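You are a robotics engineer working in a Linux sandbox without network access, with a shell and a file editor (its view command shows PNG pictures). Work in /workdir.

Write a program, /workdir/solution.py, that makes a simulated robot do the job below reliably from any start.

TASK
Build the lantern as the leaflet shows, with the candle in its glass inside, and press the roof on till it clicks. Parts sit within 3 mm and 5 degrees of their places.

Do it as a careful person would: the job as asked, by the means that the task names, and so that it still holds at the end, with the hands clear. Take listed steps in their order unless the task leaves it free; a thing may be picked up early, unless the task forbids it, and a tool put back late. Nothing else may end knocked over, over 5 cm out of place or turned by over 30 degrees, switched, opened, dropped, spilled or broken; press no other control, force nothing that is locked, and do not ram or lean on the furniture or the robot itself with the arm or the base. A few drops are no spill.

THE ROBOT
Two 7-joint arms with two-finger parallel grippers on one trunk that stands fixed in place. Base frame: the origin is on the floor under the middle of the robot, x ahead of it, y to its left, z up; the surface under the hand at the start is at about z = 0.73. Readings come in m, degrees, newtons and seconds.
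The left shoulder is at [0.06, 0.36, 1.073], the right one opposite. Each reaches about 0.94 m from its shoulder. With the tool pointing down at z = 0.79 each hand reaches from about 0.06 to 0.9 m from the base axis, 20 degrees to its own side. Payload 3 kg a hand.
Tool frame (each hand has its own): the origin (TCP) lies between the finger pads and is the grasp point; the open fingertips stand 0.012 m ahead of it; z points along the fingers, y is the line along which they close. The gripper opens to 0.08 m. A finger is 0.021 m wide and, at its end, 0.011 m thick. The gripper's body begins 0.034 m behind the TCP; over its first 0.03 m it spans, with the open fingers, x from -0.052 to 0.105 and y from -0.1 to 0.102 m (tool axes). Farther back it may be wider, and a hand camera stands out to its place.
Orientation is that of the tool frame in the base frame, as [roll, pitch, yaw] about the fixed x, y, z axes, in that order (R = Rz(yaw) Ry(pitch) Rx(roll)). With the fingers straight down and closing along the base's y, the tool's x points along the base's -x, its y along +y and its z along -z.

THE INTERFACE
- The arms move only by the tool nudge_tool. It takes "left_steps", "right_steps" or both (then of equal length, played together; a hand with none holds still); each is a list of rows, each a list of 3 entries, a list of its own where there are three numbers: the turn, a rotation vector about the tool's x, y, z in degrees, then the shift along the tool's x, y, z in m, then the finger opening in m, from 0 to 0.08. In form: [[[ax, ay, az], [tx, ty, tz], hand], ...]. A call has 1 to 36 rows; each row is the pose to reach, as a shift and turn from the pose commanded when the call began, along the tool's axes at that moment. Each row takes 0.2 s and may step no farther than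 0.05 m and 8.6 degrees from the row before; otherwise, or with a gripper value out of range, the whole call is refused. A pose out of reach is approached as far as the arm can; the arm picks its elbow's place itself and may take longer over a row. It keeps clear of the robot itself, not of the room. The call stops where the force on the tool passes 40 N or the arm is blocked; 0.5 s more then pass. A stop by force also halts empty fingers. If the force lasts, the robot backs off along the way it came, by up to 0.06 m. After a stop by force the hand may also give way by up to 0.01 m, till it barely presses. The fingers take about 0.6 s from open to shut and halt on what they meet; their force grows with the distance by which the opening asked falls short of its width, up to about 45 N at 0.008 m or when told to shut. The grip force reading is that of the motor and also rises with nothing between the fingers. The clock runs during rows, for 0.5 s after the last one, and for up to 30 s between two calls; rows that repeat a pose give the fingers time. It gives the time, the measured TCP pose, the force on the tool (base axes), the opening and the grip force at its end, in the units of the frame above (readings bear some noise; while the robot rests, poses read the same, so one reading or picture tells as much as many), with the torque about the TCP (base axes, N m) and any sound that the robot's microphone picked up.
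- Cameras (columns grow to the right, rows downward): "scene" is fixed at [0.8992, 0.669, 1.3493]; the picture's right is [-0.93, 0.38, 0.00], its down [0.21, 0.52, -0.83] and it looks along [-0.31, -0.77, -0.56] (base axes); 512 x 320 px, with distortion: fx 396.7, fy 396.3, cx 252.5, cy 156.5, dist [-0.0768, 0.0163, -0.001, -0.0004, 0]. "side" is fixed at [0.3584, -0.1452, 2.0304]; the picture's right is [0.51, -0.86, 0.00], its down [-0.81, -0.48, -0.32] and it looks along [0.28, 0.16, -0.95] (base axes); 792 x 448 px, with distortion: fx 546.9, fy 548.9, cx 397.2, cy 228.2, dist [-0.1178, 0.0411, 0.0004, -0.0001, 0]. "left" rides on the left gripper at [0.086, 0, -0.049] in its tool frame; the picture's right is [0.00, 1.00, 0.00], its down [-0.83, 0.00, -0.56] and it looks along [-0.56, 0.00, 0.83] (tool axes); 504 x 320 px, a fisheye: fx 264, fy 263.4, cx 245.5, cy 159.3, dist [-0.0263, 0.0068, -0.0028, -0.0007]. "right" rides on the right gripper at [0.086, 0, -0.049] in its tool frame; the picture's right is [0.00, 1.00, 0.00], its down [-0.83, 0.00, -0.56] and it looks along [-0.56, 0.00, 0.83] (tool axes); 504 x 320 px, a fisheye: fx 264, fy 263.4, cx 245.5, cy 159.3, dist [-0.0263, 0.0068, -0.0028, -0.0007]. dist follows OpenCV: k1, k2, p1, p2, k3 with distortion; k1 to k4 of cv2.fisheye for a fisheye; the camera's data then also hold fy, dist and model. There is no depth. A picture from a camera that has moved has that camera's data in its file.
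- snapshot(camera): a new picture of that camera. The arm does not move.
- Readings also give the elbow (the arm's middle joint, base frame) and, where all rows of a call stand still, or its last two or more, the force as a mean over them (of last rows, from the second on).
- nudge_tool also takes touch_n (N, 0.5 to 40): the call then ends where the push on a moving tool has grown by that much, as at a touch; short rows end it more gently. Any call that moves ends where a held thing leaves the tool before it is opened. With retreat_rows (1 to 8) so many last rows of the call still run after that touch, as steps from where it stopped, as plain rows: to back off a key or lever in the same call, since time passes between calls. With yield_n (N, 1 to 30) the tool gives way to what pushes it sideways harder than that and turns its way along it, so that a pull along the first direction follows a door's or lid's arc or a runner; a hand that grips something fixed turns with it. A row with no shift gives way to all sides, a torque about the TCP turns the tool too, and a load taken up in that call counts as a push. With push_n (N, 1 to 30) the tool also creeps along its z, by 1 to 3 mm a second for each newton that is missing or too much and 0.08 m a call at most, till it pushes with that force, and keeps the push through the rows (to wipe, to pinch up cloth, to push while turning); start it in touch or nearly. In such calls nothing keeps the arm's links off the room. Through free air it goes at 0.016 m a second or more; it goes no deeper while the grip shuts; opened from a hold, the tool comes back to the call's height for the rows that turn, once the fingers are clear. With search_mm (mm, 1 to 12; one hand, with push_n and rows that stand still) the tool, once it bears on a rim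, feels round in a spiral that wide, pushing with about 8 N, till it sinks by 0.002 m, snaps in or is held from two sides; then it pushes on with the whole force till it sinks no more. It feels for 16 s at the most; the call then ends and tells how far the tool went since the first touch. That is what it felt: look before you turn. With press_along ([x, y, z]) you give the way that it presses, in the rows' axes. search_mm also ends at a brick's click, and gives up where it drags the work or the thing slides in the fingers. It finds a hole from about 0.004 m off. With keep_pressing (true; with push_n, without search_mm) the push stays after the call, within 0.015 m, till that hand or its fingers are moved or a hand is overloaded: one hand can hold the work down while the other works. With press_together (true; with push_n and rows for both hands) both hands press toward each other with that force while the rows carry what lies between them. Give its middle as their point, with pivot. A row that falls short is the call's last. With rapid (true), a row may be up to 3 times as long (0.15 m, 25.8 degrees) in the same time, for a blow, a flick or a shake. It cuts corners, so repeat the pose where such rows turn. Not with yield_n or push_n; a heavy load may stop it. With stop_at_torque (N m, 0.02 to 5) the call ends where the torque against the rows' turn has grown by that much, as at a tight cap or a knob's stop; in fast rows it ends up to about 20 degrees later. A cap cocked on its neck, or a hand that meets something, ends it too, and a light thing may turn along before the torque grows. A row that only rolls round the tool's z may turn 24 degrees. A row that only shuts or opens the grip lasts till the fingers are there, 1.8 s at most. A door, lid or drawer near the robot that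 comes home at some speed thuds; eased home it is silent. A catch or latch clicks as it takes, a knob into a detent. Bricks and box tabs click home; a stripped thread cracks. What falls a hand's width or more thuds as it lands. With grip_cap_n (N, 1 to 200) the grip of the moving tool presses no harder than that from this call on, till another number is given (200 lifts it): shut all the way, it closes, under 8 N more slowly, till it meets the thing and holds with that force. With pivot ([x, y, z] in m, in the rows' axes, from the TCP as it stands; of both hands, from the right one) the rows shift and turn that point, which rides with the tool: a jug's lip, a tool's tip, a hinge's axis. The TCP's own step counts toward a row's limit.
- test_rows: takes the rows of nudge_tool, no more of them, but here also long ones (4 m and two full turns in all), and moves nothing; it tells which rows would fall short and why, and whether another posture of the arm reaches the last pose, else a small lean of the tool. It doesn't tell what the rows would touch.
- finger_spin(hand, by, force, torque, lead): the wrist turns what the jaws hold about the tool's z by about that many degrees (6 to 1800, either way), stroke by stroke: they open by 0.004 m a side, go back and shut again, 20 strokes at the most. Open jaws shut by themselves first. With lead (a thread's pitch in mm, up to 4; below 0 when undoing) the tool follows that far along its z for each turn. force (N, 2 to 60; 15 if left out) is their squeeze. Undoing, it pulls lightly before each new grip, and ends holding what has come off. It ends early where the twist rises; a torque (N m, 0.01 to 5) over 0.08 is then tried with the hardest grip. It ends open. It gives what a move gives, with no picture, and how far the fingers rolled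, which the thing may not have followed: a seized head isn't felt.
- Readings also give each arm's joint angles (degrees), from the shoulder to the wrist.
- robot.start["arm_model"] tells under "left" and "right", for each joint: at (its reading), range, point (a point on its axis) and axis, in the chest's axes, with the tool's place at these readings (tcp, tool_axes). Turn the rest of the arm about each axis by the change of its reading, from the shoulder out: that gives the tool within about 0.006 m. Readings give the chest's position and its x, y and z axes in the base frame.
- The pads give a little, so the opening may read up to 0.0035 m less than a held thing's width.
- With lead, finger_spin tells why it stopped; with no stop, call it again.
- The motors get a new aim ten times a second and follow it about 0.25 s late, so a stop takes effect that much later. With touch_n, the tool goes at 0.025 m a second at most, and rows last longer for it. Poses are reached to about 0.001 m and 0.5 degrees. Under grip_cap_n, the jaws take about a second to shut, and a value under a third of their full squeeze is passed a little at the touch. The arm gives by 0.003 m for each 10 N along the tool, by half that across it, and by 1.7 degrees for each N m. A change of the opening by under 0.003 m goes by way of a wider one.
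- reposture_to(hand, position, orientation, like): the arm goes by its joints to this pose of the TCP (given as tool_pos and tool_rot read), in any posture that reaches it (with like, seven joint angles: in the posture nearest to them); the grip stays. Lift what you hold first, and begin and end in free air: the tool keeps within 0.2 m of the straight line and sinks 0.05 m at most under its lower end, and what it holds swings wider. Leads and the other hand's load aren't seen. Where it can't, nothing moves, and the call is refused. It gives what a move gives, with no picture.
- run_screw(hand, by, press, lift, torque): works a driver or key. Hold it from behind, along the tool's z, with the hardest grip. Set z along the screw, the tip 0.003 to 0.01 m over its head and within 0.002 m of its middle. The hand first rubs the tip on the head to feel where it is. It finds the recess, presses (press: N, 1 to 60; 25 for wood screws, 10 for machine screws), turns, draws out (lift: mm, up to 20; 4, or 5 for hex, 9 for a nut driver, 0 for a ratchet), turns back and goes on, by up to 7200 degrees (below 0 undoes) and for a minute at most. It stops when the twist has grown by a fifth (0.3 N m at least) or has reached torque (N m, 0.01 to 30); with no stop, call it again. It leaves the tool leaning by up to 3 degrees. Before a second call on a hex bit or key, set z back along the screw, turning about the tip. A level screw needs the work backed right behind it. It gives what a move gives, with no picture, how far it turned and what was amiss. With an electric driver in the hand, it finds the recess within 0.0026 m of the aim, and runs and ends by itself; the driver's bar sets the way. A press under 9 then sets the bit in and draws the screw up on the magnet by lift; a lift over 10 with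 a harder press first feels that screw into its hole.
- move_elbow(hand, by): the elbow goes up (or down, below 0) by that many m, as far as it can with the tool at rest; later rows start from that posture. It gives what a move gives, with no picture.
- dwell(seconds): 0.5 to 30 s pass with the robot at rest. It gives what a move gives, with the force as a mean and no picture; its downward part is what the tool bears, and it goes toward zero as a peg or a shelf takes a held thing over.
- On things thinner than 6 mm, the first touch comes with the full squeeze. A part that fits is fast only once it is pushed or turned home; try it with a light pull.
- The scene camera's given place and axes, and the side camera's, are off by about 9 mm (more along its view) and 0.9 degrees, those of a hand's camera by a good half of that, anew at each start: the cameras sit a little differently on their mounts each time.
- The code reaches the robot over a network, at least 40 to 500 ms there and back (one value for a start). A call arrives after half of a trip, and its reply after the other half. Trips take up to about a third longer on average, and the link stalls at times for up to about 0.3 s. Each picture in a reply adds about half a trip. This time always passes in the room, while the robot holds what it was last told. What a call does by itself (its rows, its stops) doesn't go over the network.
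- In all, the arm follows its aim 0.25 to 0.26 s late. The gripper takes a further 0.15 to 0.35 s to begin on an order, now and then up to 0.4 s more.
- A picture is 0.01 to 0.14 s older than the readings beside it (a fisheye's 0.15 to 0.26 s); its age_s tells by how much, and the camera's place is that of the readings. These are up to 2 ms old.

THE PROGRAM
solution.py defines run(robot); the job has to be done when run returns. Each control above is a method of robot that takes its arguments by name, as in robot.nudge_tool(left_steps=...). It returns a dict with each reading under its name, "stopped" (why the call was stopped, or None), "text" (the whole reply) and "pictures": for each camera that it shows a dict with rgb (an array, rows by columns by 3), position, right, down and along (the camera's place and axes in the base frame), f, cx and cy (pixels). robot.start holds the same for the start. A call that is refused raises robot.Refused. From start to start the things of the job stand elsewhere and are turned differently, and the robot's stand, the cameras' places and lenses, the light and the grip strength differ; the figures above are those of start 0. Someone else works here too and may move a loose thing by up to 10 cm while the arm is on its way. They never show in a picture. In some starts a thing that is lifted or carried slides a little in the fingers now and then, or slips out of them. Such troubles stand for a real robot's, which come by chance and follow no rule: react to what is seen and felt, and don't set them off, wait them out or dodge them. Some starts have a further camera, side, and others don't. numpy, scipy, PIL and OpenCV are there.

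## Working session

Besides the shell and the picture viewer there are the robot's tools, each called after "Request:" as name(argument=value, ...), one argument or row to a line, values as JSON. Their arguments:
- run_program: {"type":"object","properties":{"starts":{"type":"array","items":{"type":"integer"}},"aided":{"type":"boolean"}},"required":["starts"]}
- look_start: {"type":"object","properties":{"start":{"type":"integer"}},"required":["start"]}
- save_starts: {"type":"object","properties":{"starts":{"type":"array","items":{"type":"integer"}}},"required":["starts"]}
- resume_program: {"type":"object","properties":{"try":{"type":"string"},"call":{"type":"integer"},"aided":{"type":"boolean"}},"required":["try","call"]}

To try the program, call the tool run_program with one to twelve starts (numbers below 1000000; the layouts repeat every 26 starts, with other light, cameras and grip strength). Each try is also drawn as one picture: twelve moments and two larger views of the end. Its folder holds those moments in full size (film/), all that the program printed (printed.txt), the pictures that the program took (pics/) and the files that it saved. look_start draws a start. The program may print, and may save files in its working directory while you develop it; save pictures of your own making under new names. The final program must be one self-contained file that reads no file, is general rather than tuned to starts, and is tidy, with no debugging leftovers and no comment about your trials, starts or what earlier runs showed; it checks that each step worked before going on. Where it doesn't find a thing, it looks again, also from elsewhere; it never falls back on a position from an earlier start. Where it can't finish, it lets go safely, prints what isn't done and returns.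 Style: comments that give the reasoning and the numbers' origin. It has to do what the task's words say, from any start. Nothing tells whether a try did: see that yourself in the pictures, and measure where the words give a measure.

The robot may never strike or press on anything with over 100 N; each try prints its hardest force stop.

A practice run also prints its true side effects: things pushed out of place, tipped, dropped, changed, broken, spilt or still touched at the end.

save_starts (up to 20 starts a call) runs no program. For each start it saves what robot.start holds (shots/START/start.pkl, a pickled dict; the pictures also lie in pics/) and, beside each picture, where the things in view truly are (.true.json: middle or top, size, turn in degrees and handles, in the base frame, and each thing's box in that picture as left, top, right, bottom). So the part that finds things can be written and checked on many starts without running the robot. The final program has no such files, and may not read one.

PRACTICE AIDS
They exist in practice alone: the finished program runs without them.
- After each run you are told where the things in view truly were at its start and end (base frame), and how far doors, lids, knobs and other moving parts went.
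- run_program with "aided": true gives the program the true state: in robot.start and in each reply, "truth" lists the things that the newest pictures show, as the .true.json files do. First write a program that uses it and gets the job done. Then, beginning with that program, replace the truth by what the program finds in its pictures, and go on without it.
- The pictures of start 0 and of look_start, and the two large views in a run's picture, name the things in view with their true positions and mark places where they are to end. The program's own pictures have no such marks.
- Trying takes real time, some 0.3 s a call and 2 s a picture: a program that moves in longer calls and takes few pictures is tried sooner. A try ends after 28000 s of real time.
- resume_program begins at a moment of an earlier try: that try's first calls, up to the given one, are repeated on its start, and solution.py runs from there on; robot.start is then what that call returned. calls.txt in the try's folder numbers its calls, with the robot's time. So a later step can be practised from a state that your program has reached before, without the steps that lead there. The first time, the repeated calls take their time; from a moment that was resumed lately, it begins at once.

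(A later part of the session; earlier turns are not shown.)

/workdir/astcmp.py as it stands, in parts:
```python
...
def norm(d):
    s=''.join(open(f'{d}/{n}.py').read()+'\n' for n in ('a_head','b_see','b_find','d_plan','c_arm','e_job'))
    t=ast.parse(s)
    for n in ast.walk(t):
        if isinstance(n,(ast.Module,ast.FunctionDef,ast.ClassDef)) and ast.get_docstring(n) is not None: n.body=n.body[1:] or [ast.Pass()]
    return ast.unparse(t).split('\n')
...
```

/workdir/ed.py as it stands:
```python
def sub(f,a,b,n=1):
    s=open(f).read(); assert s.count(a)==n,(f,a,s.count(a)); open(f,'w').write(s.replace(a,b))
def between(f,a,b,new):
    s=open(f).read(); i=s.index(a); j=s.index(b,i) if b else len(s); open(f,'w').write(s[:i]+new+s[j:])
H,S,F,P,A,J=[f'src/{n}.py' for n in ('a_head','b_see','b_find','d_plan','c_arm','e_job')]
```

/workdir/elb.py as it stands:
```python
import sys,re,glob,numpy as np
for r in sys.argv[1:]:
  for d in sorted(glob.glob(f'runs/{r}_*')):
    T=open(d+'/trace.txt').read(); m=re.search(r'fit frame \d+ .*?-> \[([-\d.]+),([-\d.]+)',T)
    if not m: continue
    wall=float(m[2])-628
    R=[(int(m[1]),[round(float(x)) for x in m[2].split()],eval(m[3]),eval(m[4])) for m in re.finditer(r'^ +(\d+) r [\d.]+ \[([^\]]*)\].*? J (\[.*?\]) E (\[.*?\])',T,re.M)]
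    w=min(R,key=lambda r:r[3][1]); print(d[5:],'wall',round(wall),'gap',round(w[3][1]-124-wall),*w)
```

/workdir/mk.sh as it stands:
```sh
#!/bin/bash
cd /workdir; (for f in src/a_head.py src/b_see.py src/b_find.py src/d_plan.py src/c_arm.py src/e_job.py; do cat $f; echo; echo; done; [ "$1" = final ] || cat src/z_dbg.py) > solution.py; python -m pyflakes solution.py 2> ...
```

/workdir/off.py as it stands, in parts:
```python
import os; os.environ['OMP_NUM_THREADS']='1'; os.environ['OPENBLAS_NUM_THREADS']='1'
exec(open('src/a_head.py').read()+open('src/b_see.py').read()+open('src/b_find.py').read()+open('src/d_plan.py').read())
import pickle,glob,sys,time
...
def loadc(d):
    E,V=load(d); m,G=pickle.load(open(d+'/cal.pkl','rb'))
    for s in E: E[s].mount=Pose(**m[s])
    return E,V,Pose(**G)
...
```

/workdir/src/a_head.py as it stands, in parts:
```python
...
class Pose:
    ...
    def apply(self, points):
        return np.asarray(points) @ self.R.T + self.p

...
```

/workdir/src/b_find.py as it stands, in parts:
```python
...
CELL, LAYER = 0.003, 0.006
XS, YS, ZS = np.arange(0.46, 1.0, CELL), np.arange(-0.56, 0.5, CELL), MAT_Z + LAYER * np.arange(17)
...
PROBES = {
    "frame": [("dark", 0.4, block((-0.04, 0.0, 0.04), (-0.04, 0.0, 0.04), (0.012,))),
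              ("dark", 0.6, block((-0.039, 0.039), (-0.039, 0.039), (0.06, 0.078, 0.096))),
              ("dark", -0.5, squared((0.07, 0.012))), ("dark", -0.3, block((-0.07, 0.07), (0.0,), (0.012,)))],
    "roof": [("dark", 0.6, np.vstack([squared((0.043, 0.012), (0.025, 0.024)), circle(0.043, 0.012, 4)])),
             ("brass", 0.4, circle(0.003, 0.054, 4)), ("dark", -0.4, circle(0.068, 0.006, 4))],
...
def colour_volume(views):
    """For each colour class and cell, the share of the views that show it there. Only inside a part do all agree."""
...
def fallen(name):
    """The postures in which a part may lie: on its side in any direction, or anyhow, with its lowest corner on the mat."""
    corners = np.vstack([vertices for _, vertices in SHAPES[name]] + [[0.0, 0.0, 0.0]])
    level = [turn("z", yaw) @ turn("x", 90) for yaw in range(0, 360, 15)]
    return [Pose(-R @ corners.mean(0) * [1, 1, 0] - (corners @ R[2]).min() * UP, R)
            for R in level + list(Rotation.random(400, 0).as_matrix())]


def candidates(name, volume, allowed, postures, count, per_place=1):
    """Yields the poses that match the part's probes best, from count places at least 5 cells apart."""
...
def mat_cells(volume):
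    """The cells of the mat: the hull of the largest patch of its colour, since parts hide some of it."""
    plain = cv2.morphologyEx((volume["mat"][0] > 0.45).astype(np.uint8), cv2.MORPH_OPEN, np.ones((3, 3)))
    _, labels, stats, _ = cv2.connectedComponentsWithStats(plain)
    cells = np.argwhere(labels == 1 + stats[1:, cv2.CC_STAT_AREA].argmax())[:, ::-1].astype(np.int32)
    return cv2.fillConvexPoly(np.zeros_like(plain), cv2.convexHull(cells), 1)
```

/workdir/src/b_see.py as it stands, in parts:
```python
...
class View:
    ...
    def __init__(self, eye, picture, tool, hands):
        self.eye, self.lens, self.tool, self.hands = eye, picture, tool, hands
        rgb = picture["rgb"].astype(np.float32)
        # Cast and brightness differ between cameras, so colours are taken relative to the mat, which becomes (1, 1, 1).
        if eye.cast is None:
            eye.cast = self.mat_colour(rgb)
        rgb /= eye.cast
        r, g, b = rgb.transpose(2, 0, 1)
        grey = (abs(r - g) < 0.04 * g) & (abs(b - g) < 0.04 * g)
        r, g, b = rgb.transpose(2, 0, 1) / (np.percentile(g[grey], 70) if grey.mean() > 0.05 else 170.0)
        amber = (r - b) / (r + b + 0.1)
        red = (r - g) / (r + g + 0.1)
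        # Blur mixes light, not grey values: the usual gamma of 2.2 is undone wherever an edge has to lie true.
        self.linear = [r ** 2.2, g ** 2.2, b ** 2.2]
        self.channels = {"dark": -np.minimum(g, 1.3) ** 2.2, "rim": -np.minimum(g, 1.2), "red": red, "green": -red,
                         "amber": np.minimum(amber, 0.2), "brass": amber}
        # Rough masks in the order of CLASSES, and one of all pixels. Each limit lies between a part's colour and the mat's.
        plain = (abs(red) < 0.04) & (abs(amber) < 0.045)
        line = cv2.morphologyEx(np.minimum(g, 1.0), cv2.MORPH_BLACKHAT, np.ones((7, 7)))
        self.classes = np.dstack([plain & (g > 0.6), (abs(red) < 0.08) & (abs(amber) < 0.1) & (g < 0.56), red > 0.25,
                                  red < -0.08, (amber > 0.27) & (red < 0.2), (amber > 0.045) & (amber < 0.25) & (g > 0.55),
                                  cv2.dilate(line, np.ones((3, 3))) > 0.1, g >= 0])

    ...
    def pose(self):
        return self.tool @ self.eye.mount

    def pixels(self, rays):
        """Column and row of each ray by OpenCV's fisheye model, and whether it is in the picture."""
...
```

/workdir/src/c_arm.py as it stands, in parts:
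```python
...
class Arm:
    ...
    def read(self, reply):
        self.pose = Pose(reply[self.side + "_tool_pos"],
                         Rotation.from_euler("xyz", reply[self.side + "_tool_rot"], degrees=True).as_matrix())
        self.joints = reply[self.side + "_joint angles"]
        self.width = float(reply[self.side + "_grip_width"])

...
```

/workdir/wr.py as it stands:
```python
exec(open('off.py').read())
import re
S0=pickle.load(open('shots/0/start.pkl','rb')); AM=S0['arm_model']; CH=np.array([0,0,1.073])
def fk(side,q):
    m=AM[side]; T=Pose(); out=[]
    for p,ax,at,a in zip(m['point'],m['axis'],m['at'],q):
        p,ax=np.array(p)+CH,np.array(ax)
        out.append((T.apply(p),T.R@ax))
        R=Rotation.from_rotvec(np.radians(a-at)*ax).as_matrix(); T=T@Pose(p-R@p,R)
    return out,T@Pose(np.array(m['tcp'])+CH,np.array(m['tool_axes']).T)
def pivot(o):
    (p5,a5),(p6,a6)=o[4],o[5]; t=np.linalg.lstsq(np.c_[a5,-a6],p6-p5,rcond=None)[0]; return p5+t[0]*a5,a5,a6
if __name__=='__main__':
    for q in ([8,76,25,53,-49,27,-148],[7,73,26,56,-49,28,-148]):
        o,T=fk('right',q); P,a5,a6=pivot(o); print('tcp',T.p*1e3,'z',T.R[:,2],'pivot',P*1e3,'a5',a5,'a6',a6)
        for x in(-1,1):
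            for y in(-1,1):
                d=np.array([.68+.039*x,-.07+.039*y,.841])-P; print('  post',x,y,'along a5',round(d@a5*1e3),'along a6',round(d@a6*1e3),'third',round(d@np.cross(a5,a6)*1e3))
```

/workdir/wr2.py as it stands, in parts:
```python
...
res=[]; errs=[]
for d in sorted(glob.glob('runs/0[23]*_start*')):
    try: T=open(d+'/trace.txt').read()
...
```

Request:
run_program(
  starts=[35,49,34,24,61,75,76,53],
  aided=true,
)

```text
start 35: the program ran to its end; ended at 648 s after 481 calls; force stops 0; side effects: none; picture: runs/032_start35/film.png
truly, at the start (base frame, m): amber votive glass middle [0.85, -0.037, 0.759], turned -53.0 degrees; striped votive candle middle [0.595, -0.253, 0.77], turned -7.0 degrees; lantern pane middle [0.715, 0.217, 0.783], turned 0.0 degrees; lantern pane middle [0.715, 0.117, 0.783], turned 0.0 degrees; lantern pane middle [0.715, 0.167, 0.783], turned 0.0 degrees; lantern pane middle [0.715, 0.067, 0.783], turned 0.0 degrees; lantern roof middle [0.754, -0.302, 0.77], turned -112.0 degrees; lantern frame middle [0.68, -0.07, 0.79], turned -90.0 degrees
truly, at the end (base frame, m): amber votive glass middle [0.679, -0.07, 0.771], turned -109.0 degrees; striped votive candle middle [0.679, -0.069, 0.787], turned -8.0 degrees; lantern pane middle [0.641, -0.07, 0.795], turned -90.0 degrees; lantern pane middle [0.68, -0.109, 0.795], turned 0.0 degrees; lantern pane middle [0.719, -0.07, 0.795], turned -90.0 degrees; lantern pane middle [0.68, -0.031, 0.795], turned 0.0 degrees; lantern roof middle [0.68, -0.07, 0.865], turned -90.0 degrees; lantern frame middle [0.68, -0.07, 0.79], turned -90.0 degrees; lantern board middle [0.735, -0.07, 0.743], turned -90.0 degrees
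  > 71 set_aside glass[849.8,-37.1,739.0]y-0.8t0.0 right s5.6 pick y-156 l25 put y-70 [805.0,-110.0,739.0]y0.0t0.0
  unwind 225 right [ -2.  -3.   0. 156.   0.  27.   0.] [  5.  -3.  -7. 156.  -1.  27.  -1.] [ 460. -370.  880.]
The lantern is built and its roof has clicked on.
t 648.0 cpu 84

start 49: the program ran to its end; ended at 705 s after 420 calls; force stops 0; side effects: none; picture: runs/032_start49/film.png
truly, at the start (base frame, m): amber votive glass middle [0.847, -0.048, 0.759], turned 34.0 degrees; striped votive candle middle [0.633, -0.289, 0.77], turned 178.0 degrees; lantern pane middle [0.715, 0.267, 0.783], turned 0.0 degrees; lantern pane middle [0.715, 0.167, 0.783], turned 0.0 degrees; lantern pane middle [0.715, 0.217, 0.783], turned 0.0 degrees; lantern pane middle [0.715, 0.117, 0.783], turned 0.0 degrees; lantern roof middle [0.775, -0.168, 0.77], turned 102.0 degrees; lantern frame middle [0.68, -0.02, 0.79], turned -90.0 degrees; lantern board middle [0.735, -0.02, 0.743], turned -90.0 degrees
truly, at the end (base frame, m): amber votive glass middle [0.68, -0.02, 0.771], turned 66.0 degrees; striped votive candle middle [0.681, -0.02, 0.787], turned 177.0 degrees; lantern pane middle [0.719, -0.02, 0.795], turned -90.0 degrees; lantern pane middle [0.68, -0.059, 0.795], turned 0.0 degrees; lantern pane middle [0.641, -0.02, 0.795], turned -90.0 degrees; lantern pane middle [0.68, 0.019, 0.795], turned 0.0 degrees; lantern roof middle [0.68, -0.02, 0.865], turned 90.0 degrees; lantern frame middle [0.68, -0.02, 0.79], turned -90.0 degrees
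  > 71 set_aside glass[846.9,-48.1,739.0]y1.0t0.0 right s7.2 pick y31 l25 put y65 [835.0,-245.0,739.0]y0.0t0.0
The lantern is built and its roof has clicked on.
t 705.2 cpu 88

start 34: the program ran to its end; ended at 875 s after 462 calls; force stops 0; side effects: none; picture: runs/032_start34/film.png
truly, at the start (base frame, m): amber votive glass middle [0.682, -0.337, 0.759], turned -70.0 degrees; striped votive candle middle [0.865, -0.047, 0.77], turned -113.0 degrees; lantern pane middle [0.715, 0.267, 0.783], turned 0.0 degrees; lantern pane middle [0.715, 0.167, 0.783], turned 0.0 degrees; lantern pane middle [0.715, 0.217, 0.783], turned 0.0 degrees; lantern pane middle [0.715, 0.117, 0.783], turned 0.0 degrees; lantern roof middle [0.839, -0.204, 0.77], turned -89.0 degrees; lantern frame middle [0.68, -0.02, 0.79], turned -90.0 degrees
truly, at the end (base frame, m): amber votive glass middle [0.68, -0.02, 0.771], turned -71.0 degrees; striped votive candle middle [0.68, -0.021, 0.787], turned -48.0 degrees; lantern pane middle [0.719, -0.02, 0.795], turned -90.0 degrees; lantern pane middle [0.68, -0.059, 0.795], turned 0.0 degrees; lantern pane middle [0.641, -0.02, 0.795], turned -90.0 degrees; lantern pane middle [0.681, 0.019, 0.795], turned 0.0 degrees; lantern roof middle [0.68, -0.02, 0.865], turned -90.0 degrees; lantern frame middle [0.68, -0.02, 0.79], turned -90.0 degrees
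  @ 96 Looking again: the glass is not to be seen
  > 163 set_aside candle[865.5,-47.8,739.0]y-0.3t0.0 right s6.9 pick y25 l30 put y90 [790.0,-95.0,739.0]y0.0t0.0
  unwind 226 right [ -2.  -3.   0. 156.   0.  27.  -0.] [  1.  -3.  -2. 156.  -0.  27.  -2.] [ 460. -370.  880.]
The lantern is built and its roof has clicked on.
t 874.5 cpu 220

start 24: the program ran to its end; ended at 726 s after 433 calls; force stops 0; side effects: none; picture: runs/032_start24/film.png
truly, at the start (base frame, m): amber votive glass middle [0.846, -0.009, 0.759], turned -123.0 degrees; striped votive candle middle [0.805, -0.162, 0.77], turned -69.0 degrees; lantern pane middle [0.715, 0.217, 0.783], turned 0.0 degrees; lantern pane middle [0.715, 0.117, 0.783], turned 0.0 degrees; lantern pane middle [0.715, 0.167, 0.783], turned 0.0 degrees; lantern pane middle [0.715, 0.067, 0.783], turned 0.0 degrees; lantern roof middle [0.833, -0.271, 0.77], turned 34.0 degrees; lantern frame middle [0.68, -0.07, 0.79], turned -90.0 degrees; lantern board middle [0.735, -0.07, 0.743], turned -90.0 degrees
truly, at the end (base frame, m): amber votive glass middle [0.681, -0.069, 0.771], turned 174.0 degrees; striped votive candle middle [0.682, -0.07, 0.787], turned -69.0 degrees; lantern pane middle [0.721, -0.07, 0.795], turned -91.0 degrees; lantern pane middle [0.68, -0.109, 0.795], turned -1.0 degrees; lantern pane middle [0.641, -0.068, 0.795], turned -91.0 degrees; lantern pane middle [0.683, -0.03, 0.795], turned -1.0 degrees; lantern roof middle [0.681, -0.069, 0.865], turned -2.0 degrees; lantern frame middle [0.681, -0.069, 0.79], turned -91.0 degrees
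  > 71 set_aside glass[846.0,-9.1,739.0]y2.1t0.0 left s5.5 pick y-18 l30 put y-100 [835.0,220.0,739.0]y0.0t0.0
The lantern is built and its roof has clicked on.
t 725.7 cpu 111

start 61: the program ran to its end; ended at 644 s after 425 calls; force stops 0; side effects: none; picture: runs/032_start61/film.png
truly, at the start (base frame, m): amber votive glass middle [0.85, -0.037, 0.759], turned -53.0 degrees; striped votive candle middle [0.595, -0.253, 0.77], turned -7.0 degrees; lantern pane middle [0.715, 0.217, 0.783], turned 0.0 degrees; lantern pane middle [0.715, 0.117, 0.783], turned 0.0 degrees; lantern pane middle [0.715, 0.167, 0.783], turned 0.0 degrees; lantern pane middle [0.715, 0.067, 0.783], turned 0.0 degrees; lantern roof middle [0.754, -0.302, 0.77], turned -112.0 degrees; lantern frame middle [0.68, -0.07, 0.79], turned -90.0 degrees; lantern board middle [0.735, -0.07, 0.743], turned -90.0 degrees
truly, at the end (base frame, m): amber votive glass middle [0.68, -0.069, 0.771], turned -6.0 degrees; lantern pane middle [0.641, -0.07, 0.795], turned -90.0 degrees; lantern pane middle [0.681, -0.109, 0.795], turned 0.0 degrees; lantern pane middle [0.719, -0.07, 0.795], turned -90.0 degrees; lantern pane middle [0.68, -0.031, 0.795], turned 0.0 degrees; lantern roof middle [0.68, -0.07, 0.865], turned -90.0 degrees; lantern frame middle [0.68, -0.07, 0.79], turned -90.0 degrees; lantern board middle [0.735, -0.07, 0.743], turned -90.0 degrees
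  > 71 set_aside glass[849.9,-37.1,739.0]y2.9t0.0 right s5.9 pick y43 l25 put y100 [790.0,-140.0,739.0]y0.0t0.0
  unwind 188 right [ -2.  -3.   0. 156.   0.  26.   1.] [  4.  -3.  -6. 156.  -1.  26.  -0.] [ 460. -370.  880.]
The lantern is built and its roof has clicked on.
t 643.7 cpu 85

start 75: the program ran to its end; ended at 612 s after 434 calls; force stops 0; side effects: none; picture: runs/032_start75/film.png
truly, at the start (base frame, m): amber votive glass middle [0.847, -0.048, 0.759], turned 34.0 degrees; striped votive candle middle [0.633, -0.289, 0.77], turned 178.0 degrees; lantern pane middle [0.715, 0.267, 0.783], turned 0.0 degrees; lantern pane middle [0.715, 0.167, 0.783], turned 0.0 degrees; lantern pane middle [0.715, 0.217, 0.783], turned 0.0 degrees; lantern pane middle [0.715, 0.117, 0.783], turned 0.0 degrees; lantern roof middle [0.775, -0.168, 0.77], turned 102.0 degrees; lantern frame middle [0.68, -0.02, 0.79], turned -90.0 degrees; lantern board middle [0.735, -0.02, 0.743], turned -90.0 degrees
truly, at the end (base frame, m): amber votive glass middle [0.681, -0.02, 0.771], turned 70.0 degrees; striped votive candle middle [0.681, -0.021, 0.787], turned 178.0 degrees; lantern pane middle [0.72, -0.019, 0.795], turned -90.0 degrees; lantern pane middle [0.68, -0.059, 0.795], turned 0.0 degrees; lantern pane middle [0.641, -0.021, 0.795], turned -90.0 degrees; lantern pane middle [0.68, 0.018, 0.795], turned 0.0 degrees; lantern roof middle [0.68, -0.02, 0.865], turned 90.0 degrees; lantern frame middle [0.68, -0.02, 0.79], turned -90.0 degrees
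  > 71 set_aside glass[846.8,-48.1,739.0]y3.6t0.0 right s7.6 pick y29 l30 put y65 [835.0,-245.0,739.0]y0.0t0.0
The lantern is built and its roof has clicked on.
t 611.5 cpu 85

start 76: the program ran to its end; ended at 688 s after 482 calls; force stops 0; side effects: none; picture: runs/032_start76/film.png
truly, at the start (base frame, m): amber votive glass middle [0.846, -0.009, 0.759], turned -123.0 degrees; striped votive candle middle [0.805, -0.162, 0.77], turned -69.0 degrees; lantern pane middle [0.715, 0.217, 0.783], turned 0.0 degrees; lantern pane middle [0.715, 0.117, 0.783], turned 0.0 degrees; lantern pane middle [0.715, 0.167, 0.783], turned 0.0 degrees; lantern pane middle [0.715, 0.067, 0.783], turned 0.0 degrees; lantern roof middle [0.833, -0.271, 0.77], turned 34.0 degrees; lantern frame middle [0.68, -0.07, 0.79], turned -90.0 degrees
truly, at the end (base frame, m): amber votive glass middle [0.679, -0.069, 0.771], turned 166.0 degrees; striped votive candle middle [0.679, -0.068, 0.787], turned -74.0 degrees; lantern pane middle [0.641, -0.071, 0.795], turned -89.0 degrees; lantern pane middle [0.68, -0.11, 0.795], turned 1.0 degrees; lantern pane middle [0.718, -0.071, 0.795], turned -89.0 degrees; lantern pane middle [0.679, -0.032, 0.795], turned 1.0 degrees; lantern roof middle [0.679, -0.071, 0.865], turned 1.0 degrees; lantern frame middle [0.679, -0.071, 0.79], turned -89.0 degrees
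  > 71 set_aside glass[845.9,-9.2,739.0]y2.9t0.0 left s5.5 pick y-17 l30 put y-100 [835.0,220.0,739.0]y0.0t0.0
  ! 109 stopped in row 7 (left hand): the held thing left the tool; the commanded pose is now the measured one
  @ 109 Looking again: the part has slipped from the left hand
  unwind 126 left [ -2.  -3.   0. 156.   0.  27.   0.] [  2.  -3.  -4. 156.  -0.  27.  -1.] [460. 370. 880.]
The lantern is built and its roof has clicked on.
t 687.8 cpu 129

start 53: the program ran to its end; ended at 989 s after 543 calls; force stops 0; side effects: none; picture: runs/032_start53/film.png
truly, at the start (base frame, m): amber votive glass middle [0.7, -0.199, 0.759], turned 40.0 degrees; striped votive candle middle [0.832, 0.007, 0.77], turned -44.0 degrees; lantern pane middle [0.765, 0.317, 0.783], turned 0.0 degrees; lantern pane middle [0.765, 0.217, 0.783], turned 0.0 degrees; lantern pane middle [0.765, 0.267, 0.783], turned 0.0 degrees; lantern pane middle [0.765, 0.167, 0.783], turned 0.0 degrees; lantern roof middle [0.819, -0.21, 0.77], turned 136.0 degrees; lantern frame middle [0.73, 0.03, 0.79], turned -90.0 degrees; lantern board middle [0.785, 0.03, 0.743], turned -90.0 degrees
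truly, at the end (base frame, m): amber votive glass middle [0.732, 0.029, 0.771], turned 41.0 degrees; striped votive candle middle [0.731, 0.03, 0.787], turned -50.0 degrees; lantern pane middle [0.77, 0.029, 0.795], turned -90.0 degrees; lantern pane middle [0.731, -0.01, 0.795], turned 0.0 degrees; lantern pane middle [0.692, 0.03, 0.795], turned -90.0 degrees; lantern pane middle [0.732, 0.069, 0.795], turned 0.0 degrees; lantern roof middle [0.731, 0.029, 0.865], turned 180.0 degrees; lantern frame middle [0.731, 0.029, 0.79], turned -90.0 degrees
  unwind 16 left [ -1.  -3.   0. 156.   0.  27.  -3.] [ -8.  -3.   7. 156.   0.  27.  -2.] [461. 370. 880.]
  > 115 slide_frame left s9.4 pick y-0 l0 put y-0 [-30.0,0.0,0.0]y0.0t0.0
  unwind 118 right [ -2.  -3.   0. 156.   0.  27.   0.] [  5.  -3.  -7. 156.  -0.  27.  -1.] [ 460. -370.  880.]
  > 129 set_aside candle[832.2,6.9,739.0]y1.2t0.0 left s4.8 pick y171 l20 put y135 [775.0,-95.0,739.0]y0.0t0.0
  unwind 163 left [ -2.  -3.   0. 156.   0.  26.  -0.] [  7.  -3.  -9. 156.  -0.  27.  -1.] [460. 370. 880.]
  > 201 slide_frame left s15.0 pick y-0 l0 put y-0 [30.0,-0.0,-0.0]y0.0t0.0
  ! 419 heard: thud
  ! 419 stopped in row 11 (right hand): the held thing left the tool; the commanded pose is now the measured one
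  @ 419 Looking again: the part has slipped from the right hand
  ! 462 stopped in row 8 (right hand): the held thing left the tool; the commanded pose is now the measured one
  @ 462 Looking again: the part has slipped from the right hand
The lantern is built and its roof has clicked on.
t 988.5 cpu 131
```

```bash
cd /workdir; sed -i "s#glob.glob('runs/0\[23\]\*_start\*')#glob.glob(sys.argv[1])#" wr2.py; python wr2.py 'runs/032*' 2>&1 | head -9;  python wr2.py 'runs/032*' 2>&1 | grep mean; python elb.py 032 | cut -c1-40; for s in 24 76; do echo "-- $s"; grep -n "frame\[\|^== [isl]" runs/032_start$s/trace.txt | sed -E 's/ J \[.*\] E \[[-0-9, ]+\]//' | grep -v "line_up\|let_go" | cut -c1-200; done; echo; grep -n "fit glass\|== survey" runs/032_start34/trace.txt | head -24 | cut -c1-190
```

```text
/workdir/wr2.py:29: RuntimeWarning: Mean of empty slice.
  e=E[(E[:,0]>lo)&(E[:,0]<=hi)]; print(lo,hi,len(e),'mean',e[:,1:].mean(0)*1e3,'max',e[:,1:].max(0)*1e3)
numpy/_core/_methods.py:136: RuntimeWarning: invalid value encountered in divide
  ret = um.true_divide(
(77, 20, 188, 701, 25, '032_start35', '92', 'right', False)
(81, 31, 192, 708, 24, '032_start61', '84', 'right', False)
(85, 19, 172, 681, 30, '032_start75', '88', 'right', False)
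(86, 28, 181, 698, 30, '032_start34', '169', 'right', False)
(96, 31, 187, 697, 25, '032_start49', '86', 'right', False)
  e=E[(E[:,0]>lo)&(E[:,0]<=hi)]; print(lo,hi,len(e),'mean',e[:,1:].mean(0)*1e3,'max',e[:,1:].max(0)*1e3)
15 35 111 mean [ 6.57  7.26 10.14] max [22.06 22.56 28.62]
    e=E[(E[:,0]>lo)&(E[:,0]<=hi)]; print(lo,hi,len(e),'mean',e[:,1:].mean(0)*1e3,'max',e[:,1:].max(0)*1e3)
032_start24 wall -698 gap 188 258 [492, 
032_start34 wall -648 gap 141 295 [494, 
032_start35 wall -698 gap 186 305 [495, 
032_start49 wall -648 gap 106 89 [834, -
032_start53 wall -598 gap 106 116 [459, 
032_start61 wall -698 gap 188 265 [495, 
032_start75 wall -648 gap 122 95 [836, -
032_start76 wall -698 gap 186 380 [492, 
-- 24
1:glass[846,-9,759]y-123t0 candle[805,-162,770]y-69t0 pane[715,217,783]y0t2 pane[715,117,783]y0t2 pane[715,167,783]y0t2 pane[715,67,783]y0t2 roof[833,-271,770]y34t0 frame[680,-70,790]y-90t0 board[735,
3:== survey 0 0
98:== set_aside 104.7 glass[846.0,-9.1,739.0]y2.1t0.0 left s5.5 pick y-18 l30 put y-100 [835.0,220.0,739.0]y0.0t0.0
125:== insert 177.9 glass[835.0,220.0,739.0]y0.0t0.0 left s13.2 pick y-20 l0 put y-0 [680.0,-70.0,770.0]y-0.0t0.0 
185:== insert 254.0 candle[805.0,-162.1,739.0]y-0.8t0.0 right s15.0 pick y-1 l0 put y-0 [680.0,-69.8,761.5]y-0.1t0.0 
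239:== insert 324.4 red[715.1,216.4,739.0]y0.2t1.1 left s13.2 pick y0 l0 put y-90 [718.7,-69.9,750.5]y90.0t0.0 
295:== insert 399.5 red[715.1,166.3,739.0]y0.3t1.2 left s13.1 pick y0 l0 put y-90 [640.9,-70.1,750.5]y90.0t0.0 
364:== insert 486.8 green[715.2,116.0,739.0]y0.5t1.4 left s13.1 pick y1 l0 put y0 [680.1,-109.1,750.5]y0.1t0.0 
426:== insert 566.3 green[715.2,65.6,739.0]y0.4t1.7 left s12.0 pick y0 l0 put y0 [679.8,-30.9,750.5]y0.1t0.0 
464:      368 l 621.2 [683.  -30.  829.6] F [-0.1, 0.8, 0.2] w 0.002 33.7 ["stopped in row 26 (left hand): the force on the tool changed by as much as was asked; the commanded pose now lies on the row
483:== insert 639.3 roof[832.7,-270.9,739.0]y-55.8t0.0 right s14.6 pick y-1 l0 put y-36 [681.0,-68.9,834.0]y-1.4t0.0 
526:      418 r 702.1 [681.2 -69.1 887.3] F [0.4, 0.0, -1.9] w 0.0201 34.0 ['heard: snap', "stopped in row 6 (right hand): the force on the tool changed by as much as was asked; the commanded pose now
-- 76
1:glass[846,-9,759]y-123t0 candle[805,-162,770]y-69t0 pane[715,217,783]y0t2 pane[715,117,783]y0t2 pane[715,167,783]y0t2 pane[715,67,783]y0t2 roof[833,-271,770]y34t0 frame[680,-70,790]y-90t0
3:== survey 0 0
98:== set_aside 83.8 glass[845.9,-9.2,739.0]y2.9t0.0 left s5.5 pick y-17 l30 put y-100 [835.0,220.0,739.0]y0.0t0.0
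123:== insert 148.8 glass[835.0,220.0,739.0]y0.0t0.0 left s13.2 pick y-20 l0 put y-0 [680.0,-70.0,770.0]y-0.1t0.0 
148:== survey 176.2 1
198:== insert 209.0 glass[838.4,223.2,739.0]y0.5t0.0 left s13.0 pick y-19 l0 put y-0 [679.9,-70.0,770.0]y-0.1t0.0 
259:== insert 292.4 candle[804.9,-162.4,739.0]y-0.0t0.0 right s15.0 pick y-0 l0 put y-0 [680.0,-70.0,761.5]y-0.1t0.0 
311:== insert 350.1 red[715.3,166.5,739.0]y1.4t0.3 left s12.7 pick y1 l0 put y-90 [718.8,-70.0,750.5]y89.9t0.0 
375:== insert 419.4 red[715.4,216.4,739.0]y0.4t0.9 left s15.0 pick y0 l0 put y-90 [640.9,-69.9,750.5]y89.8t0.0 
443:== insert 491.9 green[715.1,116.4,739.0]y-0.0t1.0 left s13.4 pick y-0 l0 put y0 [680.2,-109.6,750.5]y0.4t0.0 
486:      373 l 542.6 [ 679.8 -110.3  844.9] F [0.0, 0.7, -0.3] w 0.0017 36.2 ["stopped in row 26 (left hand): the force on the tool changed by as much as was asked; the commanded pose now lies on the
505:== insert 557.3 green[715.0,66.0,739.0]y-0.0t1.1 left s12.0 pick y-0 l0 put y1 [678.9,-31.8,750.5]y0.7t0.0 
565:== insert 620.0 roof[832.0,-271.1,739.0]y34.0t0.0 right s14.6 pick y-1 l0 put y-34 [679.5,-70.7,834.0]y0.9t0.0 
603:      466 r 667.8 [679.6 -71.2 887.4] F [2.5, 2.4, -3.0] w 0.0202 35.8 ['heard: snap', "stopped in row 6 (right hand): the force on the tool changed by as much as was asked; the commanded pose now

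3:== survey 0 0
76:   fit glass 16 (4, 4, 4, 6, 6, 6) [568.0,-167.0,739.0]y0.0t0.0 -> [558.9,-167.4,733.6]y-0.5t5.3 q0.13 err [-124.9  169.4   -5.4] 1.7s
77:   fit glass 16 (4, 4, 4, 6, 6, 6) [556.0,148.0,739.0]y0.0t0.0 -> [558.5,150.2,736.3]y-0.4t2.1 q0.13 err [-124.1  486.7   -2.7] 1.6s
78:   fit glass 16 (4, 4, 4, 6, 6, 6) [562.0,169.0,739.0]y0.0t0.0 -> [558.9,169.6,735.6]y0.4t5.3 q0.15 err [-124.9  506.    -3.5] 1.6s
79:   fit glass 16 (4, 4, 4, 6, 6, 6) [556.0,202.0,739.0]y0.0t0.0 -> [558.6,202.9,736.0]y1.0t4.7 q0.15 err [-124.7  540.9   -3.1] 1.6s
80:   fit glass 16 (4, 4, 4, 6, 6, 6) [475.0,-275.0,739.0]y0.0t0.0 -> [475.1,-275.1,739.3]y0.0t0.1 q0.10 err [-206.9   61.9    0.3] 1.7s
81:   fit glass 16 (4, 4, 4, 6, 6, 6) [568.0,-263.0,739.0]y0.0t0.0 -> [558.7,-263.5,737.9]y-0.2t3.5 q0.15 err [-124.5   73.7   -1.1] 1.6s
82:   fit glass 16 (4, 4, 4, 6, 6, 6) [568.0,28.0,739.0]y0.0t0.0 -> [559.3,27.7,734.6]y-0.2t6.0 q0.14 err [-124.8  364.5   -4.5] 1.7s
83:   fit glass 16 (4, 4, 4, 6, 6, 6) [568.0,-44.0,739.0]y0.0t0.0 -> [559.1,-44.4,734.2]y-0.2t5.7 q0.11 err [-124.8  293.1   -4.9] 1.8s
102:   fit glass 16 (6, 6, 8, 12, 12, 12) [679.9,-20.0,751.0]y-0.1t0.0 -> [686.7,-22.9,727.9]y1.0t5.7 q0.22 err [  3.8 315.9 -11.2] 2.3s
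103:   fit glass 16 (4, 4, 4, 8, 8, 8) [686.7,-22.9,727.9]y1.0t5.7 -> [678.4,-20.2,725.2]y-0.7t11.9 q0.40 err [  0.5 317.  -14.3] 2.3s
104:   fit glass 16 (6, 6, 8, 12, 12, 12) [679.9,-20.0,763.0]y-0.1t0.0 -> [671.2,-23.3,747.2]y-0.7t20.5 q0.26 err [ -4.6 316.8   6.9] 2.2s
105:   fit glass 16 (4, 4, 4, 8, 8, 8) [671.2,-23.3,747.2]y-0.7t20.5 -> [669.5,-20.0,735.4]y-1.7t31.3 q0.30 err [ -2.3 318.8  -6.5] 2.5s
106:   fit glass 16 (6, 6, 8, 12, 12, 12) [568.0,-167.0,739.0]y0.0t0.0 -> [558.7,-164.7,732.4]y1.2t6.9 q0.13 err [-125.   170.6   -6.7] 2.6s
107:   fit glass 16 (4, 4, 4, 8, 8, 8) [558.7,-164.7,732.4]y1.2t6.9 -> [558.6,-163.4,732.2]y1.0t8.1 q0.14 err [-124.9  171.2   -7. ] 2.8s
108:   fit glass 16 (6, 6, 8, 12, 12, 12) [556.0,148.0,739.0]y0.0t0.0 -> [558.6,154.0,733.8]y-0.6t6.4 q0.13 err [-124.7  489.2   -5.4] 2.7s
109:   fit glass 16 (4, 4, 4, 8, 8, 8) [558.6,154.0,733.8]y-0.6t6.4 -> [559.0,154.4,731.1]y-0.8t5.1 q0.15 err [-124.6  490.5   -7.9] 2.3s
110:   fit glass 16 (6, 6, 8, 12, 12, 12) [562.0,169.0,739.0]y0.0t0.0 -> [559.0,175.0,733.2]y-1.4t9.1 q0.15 err [-124.8  509.4   -6. ] 2.3s
111:   fit glass 16 (4, 4, 4, 8, 8, 8) [559.0,175.0,733.2]y-1.4t9.1 -> [559.1,176.0,732.9]y-1.8t10.5 q0.15 err [-124.8  509.9   -6.4] 2.1s
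112:   fit glass 16 (6, 6, 8, 12, 12, 12) [535.5,170.9,761.7]y168.8t91.2 -> [538.4,177.0,757.3]y173.0t86.2 q0.25 err [-123.7  513.3   -0.3] 1.8s
113:   fit glass 16 (4, 4, 4, 8, 8, 8) [538.4,177.0,757.3]y173.0t86.2 -> [538.4,179.4,756.5]y173.3t86.6 q0.25 err [-123.6  515.7   -1.4] 1.9s
114:   fit glass 16 (6, 6, 8, 12, 12, 12) [536.0,169.6,759.8]y104.3t78.3 -> [538.5,176.6,757.5]y97.9t86.4 q0.25 err [-123.6  513.2   -0.2] 2.1s
115:   fit glass 16 (4, 4, 4, 8, 8, 8) [538.5,176.6,757.5]y97.9t86.4 -> [538.4,177.8,756.9]y97.6t86.7 q0.26 err [-123.6  514.3   -1. ] 1.8s
116:   fit glass 16 (6, 6, 8, 12, 12, 12) [535.5,181.0,760.9]y90.0t90.0 -> [538.2,184.1,755.6]y88.3t86.3 q0.25 err [-123.8  520.4   -2.1] 1.4s
```

```bash
cd /workdir && cat > t17.py <<'EOF'
exec(open('off.py').read())
import re
for d in sorted(sum((glob.glob(a) for a in sys.argv[1:]),[])):
    E,V,G=loadc(d); vs=V[:16]
    g=re.search(r'glass\[(-?\d+),(-?\d+)',open(d+'/trace.txt').read()); g=np.array([int(g[1]),int(g[2])])/1e3
    vol=colour_volume(vs); mat=mat_cells(vol); rear=XS[mat.sum(1)>30].max()
    score=np.zeros(mat.shape,np.float32); parts=[]
    for colour,weight,points in PROBES['glass']:
        s=0
        for i,j,k in np.rint(points/(CELL,CELL,LAYER)).astype(int): s=s+1/len(points)*np.roll(vol[colour][k],(-i,-j),(0,1))
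        parts.append(s); score+=weight*s
    D=np.hypot(XS[:,None]-g[0],YS-g[1]); ok=(XS[:,None]+0*YS<rear+.02)&(np.hypot(XS[:,None]-G.p[0],YS-G.p[1])>.07)
    a=np.unravel_index((score*(D<.008)).argmax(),D.shape); b=np.unravel_index((score*(D>.025)*ok).argmax(),D.shape); c=np.unravel_index((score*(D>.025)*ok*mat).argmax(),D.shape)
    f=lambda i:f"{score[i]:.2f}({' '.join('%.2f'%p[i] for p in parts)})@{XS[i[0]]:.3f},{YS[i[1]]:.3f}"
    print(d[5:],'true',f(a),'false',f(b),'onmat',f(c),flush=True)
    if d.endswith('032_start34'):
        pickle.dump(0,open('/tmp/x','wb')); ims=[]
        for v in vs:
            u,w,s=v.pixels(np.array([*g,.76])-v.pose.p)
            if s:
                im=cv2.copyMakeBorder(v.lens['rgb'][:,:,::-1],40,40,40,40,0)[int(w):int(w)+80,int(u):int(u)+80]; cl=cv2.copyMakeBorder((v.classes[:,:,[5,6,0]]*255).astype(np.uint8),40,40,40,40,0)[int(w):int(w)+80,int(u):int(u)+80]
                ims.append(cv2.resize(np.vstack([im,cl]),None,fx=2,fy=2))
        cv2.imwrite('v/a.png',np.hstack(ims))
EOF
python t17.py 'runs/032*' 'runs/031*'
```

```text
031_start34 true 0.45(0.42 0.48 0.04)@0.682,-0.338 false 0.46(0.95 0.17 0.07)@0.568,-0.164 onmat 0.41(0.84 0.20 0.17)@0.703,0.100
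031_start35 true 0.69(0.75 0.72 0.13)@0.847,-0.038 false 0.46(0.80 0.33 0.20)@0.715,0.049 onmat 0.46(0.80 0.33 0.20)@0.715,0.049
031_start37 true 0.74(0.80 0.74 0.09)@0.598,-0.221 false 0.49(0.89 0.28 0.11)@0.562,-0.203 onmat 0.48(0.86 0.32 0.18)@0.877,0.022
031_start42 true 0.74(0.79 0.76 0.08)@0.784,0.067 false 0.45(0.80 0.33 0.21)@0.715,0.100 onmat 0.45(0.80 0.33 0.21)@0.715,0.100
031_start44 true 0.68(0.70 0.73 0.13)@0.709,0.181 false 0.45(0.78 0.25 0.06)@0.487,-0.038 onmat 0.43(0.79 0.31 0.24)@0.793,0.199
031_start45 true 0.46(0.55 0.45 0.09)@0.610,-0.026 false 0.47(0.94 0.19 0.08)@0.610,0.130 onmat 0.46(0.82 0.33 0.22)@0.763,0.049
031_start47 true 0.74(0.74 0.81 0.13)@0.727,-0.065 false 0.49(0.81 0.43 0.33)@0.763,0.148 onmat 0.49(0.81 0.43 0.33)@0.763,0.148
031_start49 true 0.68(0.82 0.64 0.10)@0.844,-0.047 false 0.45(0.91 0.21 0.11)@0.556,0.136 onmat 0.44(0.79 0.31 0.22)@0.712,0.100
031_start50 true 0.72(0.87 0.68 0.12)@0.844,-0.008 false 0.46(0.92 0.18 0.07)@0.559,0.121 onmat 0.45(0.81 0.29 0.16)@0.679,0.049
031_start52 true 0.82(0.88 0.82 0.10)@0.796,0.070 false 0.50(0.86 0.41 0.30)@0.703,0.100 onmat 0.50(0.86 0.41 0.30)@0.703,0.100
031_start54 true 0.79(0.83 0.84 0.14)@0.808,-0.023 false 0.46(0.88 0.23 0.11)@0.556,0.157 onmat 0.46(0.78 0.36 0.25)@0.712,0.097
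031_start58 true 0.81(0.94 0.78 0.12)@0.832,-0.023 false 0.46(0.88 0.24 0.12)@0.556,0.097 onmat 0.43(0.83 0.26 0.20)@0.712,0.049
032_start24 true 0.78(0.93 0.76 0.18)@0.844,-0.008 false 0.45(0.90 0.20 0.09)@0.559,0.124 onmat 0.45(0.79 0.33 0.22)@0.679,0.052
032_start34 true 0.41(0.34 0.48 0.03)@0.682,-0.338 false 0.45(0.95 0.17 0.08)@0.568,-0.167 onmat 0.42(0.82 0.23 0.16)@0.712,0.100
032_start35 true 0.69(0.77 0.71 0.13)@0.847,-0.038 false 0.45(0.91 0.19 0.08)@0.562,-0.257 onmat 0.45(0.80 0.32 0.20)@0.679,0.049
032_start49 true 0.71(0.88 0.66 0.11)@0.844,-0.047 false 0.44(0.91 0.18 0.11)@0.556,0.136 onmat 0.43(0.79 0.32 0.24)@0.712,0.097
032_start53 true 0.78(0.91 0.70 0.02)@0.700,-0.200 false 0.47(0.96 0.18 0.07)@0.610,0.193 onmat 0.39(0.80 0.18 0.12)@0.727,0.187
032_start61 true 0.70(0.82 0.72 0.19)@0.850,-0.038 false 0.49(0.84 0.39 0.27)@0.682,0.049 onmat 0.49(0.84 0.39 0.27)@0.682,0.049
032_start75 true 0.68(0.85 0.65 0.15)@0.844,-0.047 false 0.45(0.91 0.20 0.11)@0.556,0.130 onmat 0.45(0.82 0.34 0.26)@0.712,0.097
032_start76 true 0.73(0.91 0.69 0.16)@0.844,-0.008 false 0.45(0.89 0.21 0.13)@0.559,0.094 onmat 0.44(0.83 0.29 0.22)@0.688,0.049
```

View /workdir/v/a.png

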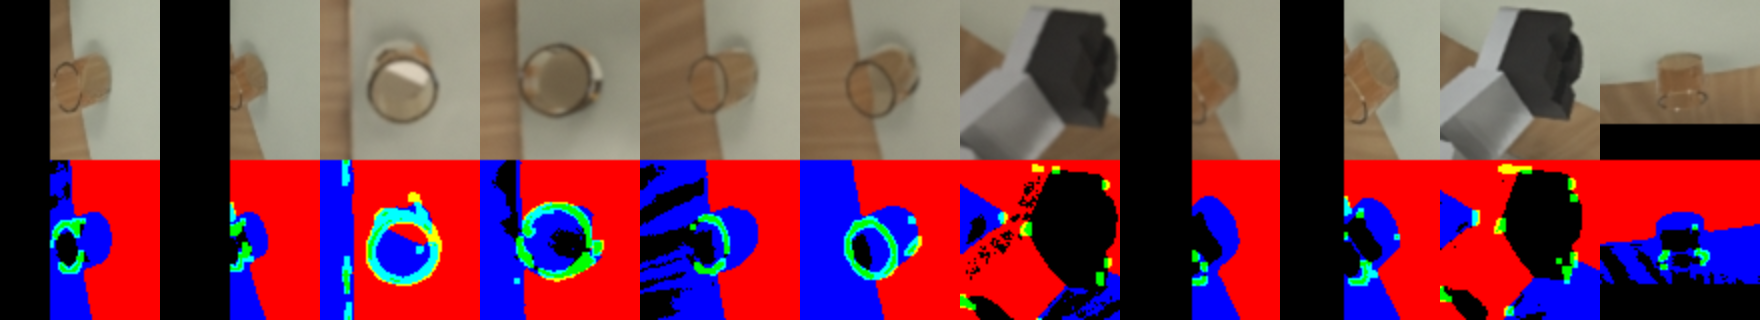

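```bash
cd /workdir && ls runs/*/log.pkl | cut -d/ -f2 | cut -d_ -f1 | uniq -c; python - <<'EOF'
from ed import *
sub(S,"(amber > 0.045) & (amber < 0.25) & (g > 0.55),","(amber > 0.045) & (red < 0.25) & (g > 0.45),")
EOF
python t17.py 'runs/032_start34' 'runs/031_start34' 'runs/031_start45' 'runs/031_start52' 'runs/031_start47' 'runs/032_start61' 'runs/031_start37'
```

```text
      1 003
      1 004
      1 005
      2 006
      1 007
     12 009
      2 010
     12 011
     12 014
      4 016
      2 017
      6 018
      5 019
      2 020
      3 022
      8 024
      2 025
      3 026
      6 027
      3 028
      1 029
      6 030
     12 031
      8 032
031_start34 true 0.62(0.75 0.55 0.03)@0.682,-0.335 false 0.46(0.95 0.17 0.07)@0.568,-0.164 onmat 0.45(0.94 0.20 0.17)@0.703,0.100
031_start37 true 0.78(0.92 0.74 0.09)@0.598,-0.221 false 0.51(0.91 0.35 0.21)@0.712,0.100 onmat 0.51(0.91 0.35 0.21)@0.712,0.100
031_start45 true 0.60(0.91 0.45 0.09)@0.610,-0.026 false 0.50(0.92 0.33 0.22)@0.763,0.049 onmat 0.50(0.92 0.33 0.22)@0.763,0.049
031_start47 true 0.76(0.79 0.81 0.13)@0.727,-0.065 false 0.52(0.87 0.42 0.28)@0.766,0.151 onmat 0.52(0.87 0.42 0.28)@0.766,0.151
031_start52 true 0.82(0.90 0.82 0.10)@0.796,0.070 false 0.53(0.90 0.44 0.31)@0.709,0.097 onmat 0.53(0.90 0.44 0.31)@0.709,0.097
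032_start34 true 0.61(0.75 0.53 0.03)@0.682,-0.335 false 0.46(0.94 0.20 0.12)@0.709,0.100 onmat 0.46(0.94 0.20 0.12)@0.709,0.100
032_start61 true 0.77(0.94 0.75 0.16)@0.847,-0.038 false 0.51(0.90 0.39 0.27)@0.880,-0.011 onmat 0.51(0.90 0.39 0.27)@0.880,-0.011
```

```bash
cd /workdir && cat > t18.py <<'EOF'
exec(open('off.py').read().replace("open('src/b_see.py').read()","open(sys.argv[1]).read()").replace("import os;","import os,sys;"))
import re
for d in sorted(glob.glob('runs/02[5-9]*')):
    if not os.path.exists(d+'/log.pkl'): continue
    L=open(d+'/trace.txt').read().split('\n'); S=[i for i,l in enumerate(L) if l.startswith('== survey')][1:]; V=None; done=[]
    for i in S:
        n=[int(l.split()[1]) for l in L[i:] if l.startswith('    shot')][:8]
        g=re.findall(r'glass\[(-?\d+),(-?\d+),(-?\d+)\]y(-?\d+)t(\d+)','\n'.join(L[:i+30]))[-1]; g=np.array(g,float)
        if len(n)<8 or not 45<g[4]<135 or g[2]<700 or any(np.linalg.norm(g[:2]-q)<10 for q in done): continue
        done.append(g[:2])
        if V is None:
            try: E,V,G=loadc(d)
            except Exception as e: break
        vol=colour_volume([V[k] for k in n]); mat=mat_cells(vol); rear=XS[mat.sum(1)>30].max()
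        C=list(candidates('glass',vol,XS[:,None]+0*YS<rear+.02,fallen('glass'),8))
        print(d[5:],g,'rank',[k for k,c in enumerate(C) if np.linalg.norm(c.apply([0,0,.02])[:2]-g[:2]/1e3)<.012],flush=True)
EOF
python t18.py old/src_031/b_see.py > /tmp/a.txt 2>&1 & python t18.py src/b_see.py > /tmp/b.txt 2>&1; wait; paste /tmp/a.txt <(sed 's/.*rank/new/' /tmp/b.txt)
```

```text
026_start22 [604.   4. 761. -81.  90.] rank [0]	new [0]
026_start22 [633. -80. 761. -91.  90.] rank [2]	new [2]
027_start1 [ 712. -252.  761.   12.   90.] rank [0]	new [0]
029_start22 [ 611.  -34.  761. -102.   90.] rank [0]	new [0]
029_start22 [632. -78. 761. -90.  90.] rank [0]	new [0]
```

```bash
cd /workdir && ./mk.sh; for d in 031_start47 032_start76 032_start53; do echo "-- $d"; grep -n -B2 -A7 "left the tool" runs/$d/trace.txt | grep -v "shot\|survey\|let_go" | sed -E 's/ J \[.*\] E \[[-0-9, ]+\]//; s/; the commanded pose is now the measured one//; s/ F \[[^]]*\]//' | cut -c1-210; done
```

```text
1404 solution.py
-- 031_start47
367-      289 l 405.1 [765.2 217.3 818.6] w 0.0025 21.9  pane[765,216,784]y0t1
368-      290 l 406.3 [765.2 218.2 838.8] w 0.002 22.5  pane[765,216,785]y0t2
369:      291 l 408.2 [765.  217.5 935.8] w 0.0003 15.9 ['stopped in row 7 (left hand): the held thing left the tool'] pane[766,218,783]y0t4
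370-SETBACK the part has slipped from the left hand
372-== release 408.2 
373-      292 l 410.3 [765.  217.8 934.9] w 0.0117 0.0  
374-      293 l 411.7 [763.4 219.6 983.6] w 0.0117 0.0  
376-      294 l 414.9 [ 613.7  433.3 1014.2] w 0.0794 0.1  
-- 032_start76
140-      107 l 168.4 [833.5 219.5 776. ] w 0.043 21.4  
141-      108 l 169.6 [833.5 219.6 799. ] w 0.043 21.7  glass[834,220,782]y154t0
142:      109 l 172.7 [834.9 219.3 902.5] w 0.0256 0.1 ['stopped in row 7 (left hand): the held thing left the tool'] glass[838,223,759]y146t0
143-SETBACK the part has slipped from the left hand
145-== release 172.7 
146-      110 l 174.9 [835.1 220.3 900.4] w 0.0372 0.0  
147-      111 l 176.2 [833.8 219.8 949.7] w 0.0372 0.0  
149-      112 l 179.4 [ 613.2  430.9 1014.1] w 0.0801 0.1  
-- 032_start53
525-      417 r 759.4 [ 819.1 -210.2  791.8] w 0.0197 44.0  
526-      418 r 760.8 [ 818.9 -210.3  813.9] w 0.0197 44.0  roof[819,-210,792]y136t0
527:      419 r 763.7 [ 798.5 -157.8  930.4] w 0.0001 33.9 ['heard: thud', 'stopped in row 11 (right hand): the held thing left the tool'] roof[818,-210,770]y136t0
528-SETBACK the part has slipped from the right hand
530-== release 763.7 
531-      420 r 766.2 [ 799.3 -158.1  930.4] w 0.0119 0.0  
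532-      421 r 767.9 [ 799.3 -158.2  979.9] w 0.0119 0.1  
534-      422 r 771.4 [ 460.7 -371.2  879.3] w 0.0119 0.0  
--
580-      460 r 844.0 [ 818.1 -209.7  791.7] w 0.0198 44.2  
581-      461 r 845.4 [ 818.  -209.8  812.6] w 0.0198 44.1  roof[818,-210,791]y136t0
582:      462 r 847.7 [ 817.5 -207.8  922.2] w 0.0002 33.9 ['stopped in row 8 (right hand): the held thing left the tool'] roof[818,-208,770]y135t0
583-SETBACK the part has slipped from the right hand
585-== release 847.7 
586-      463 r 850.2 [ 817.7 -209.7  921.5] w 0.0119 0.1  
587-      464 r 851.8 [ 817.6 -209.7  971.1] w 0.0119 0.1  
589-      465 r 855.4 [ 459.5 -369.7  879.4] w 0.0119 0.0  
```

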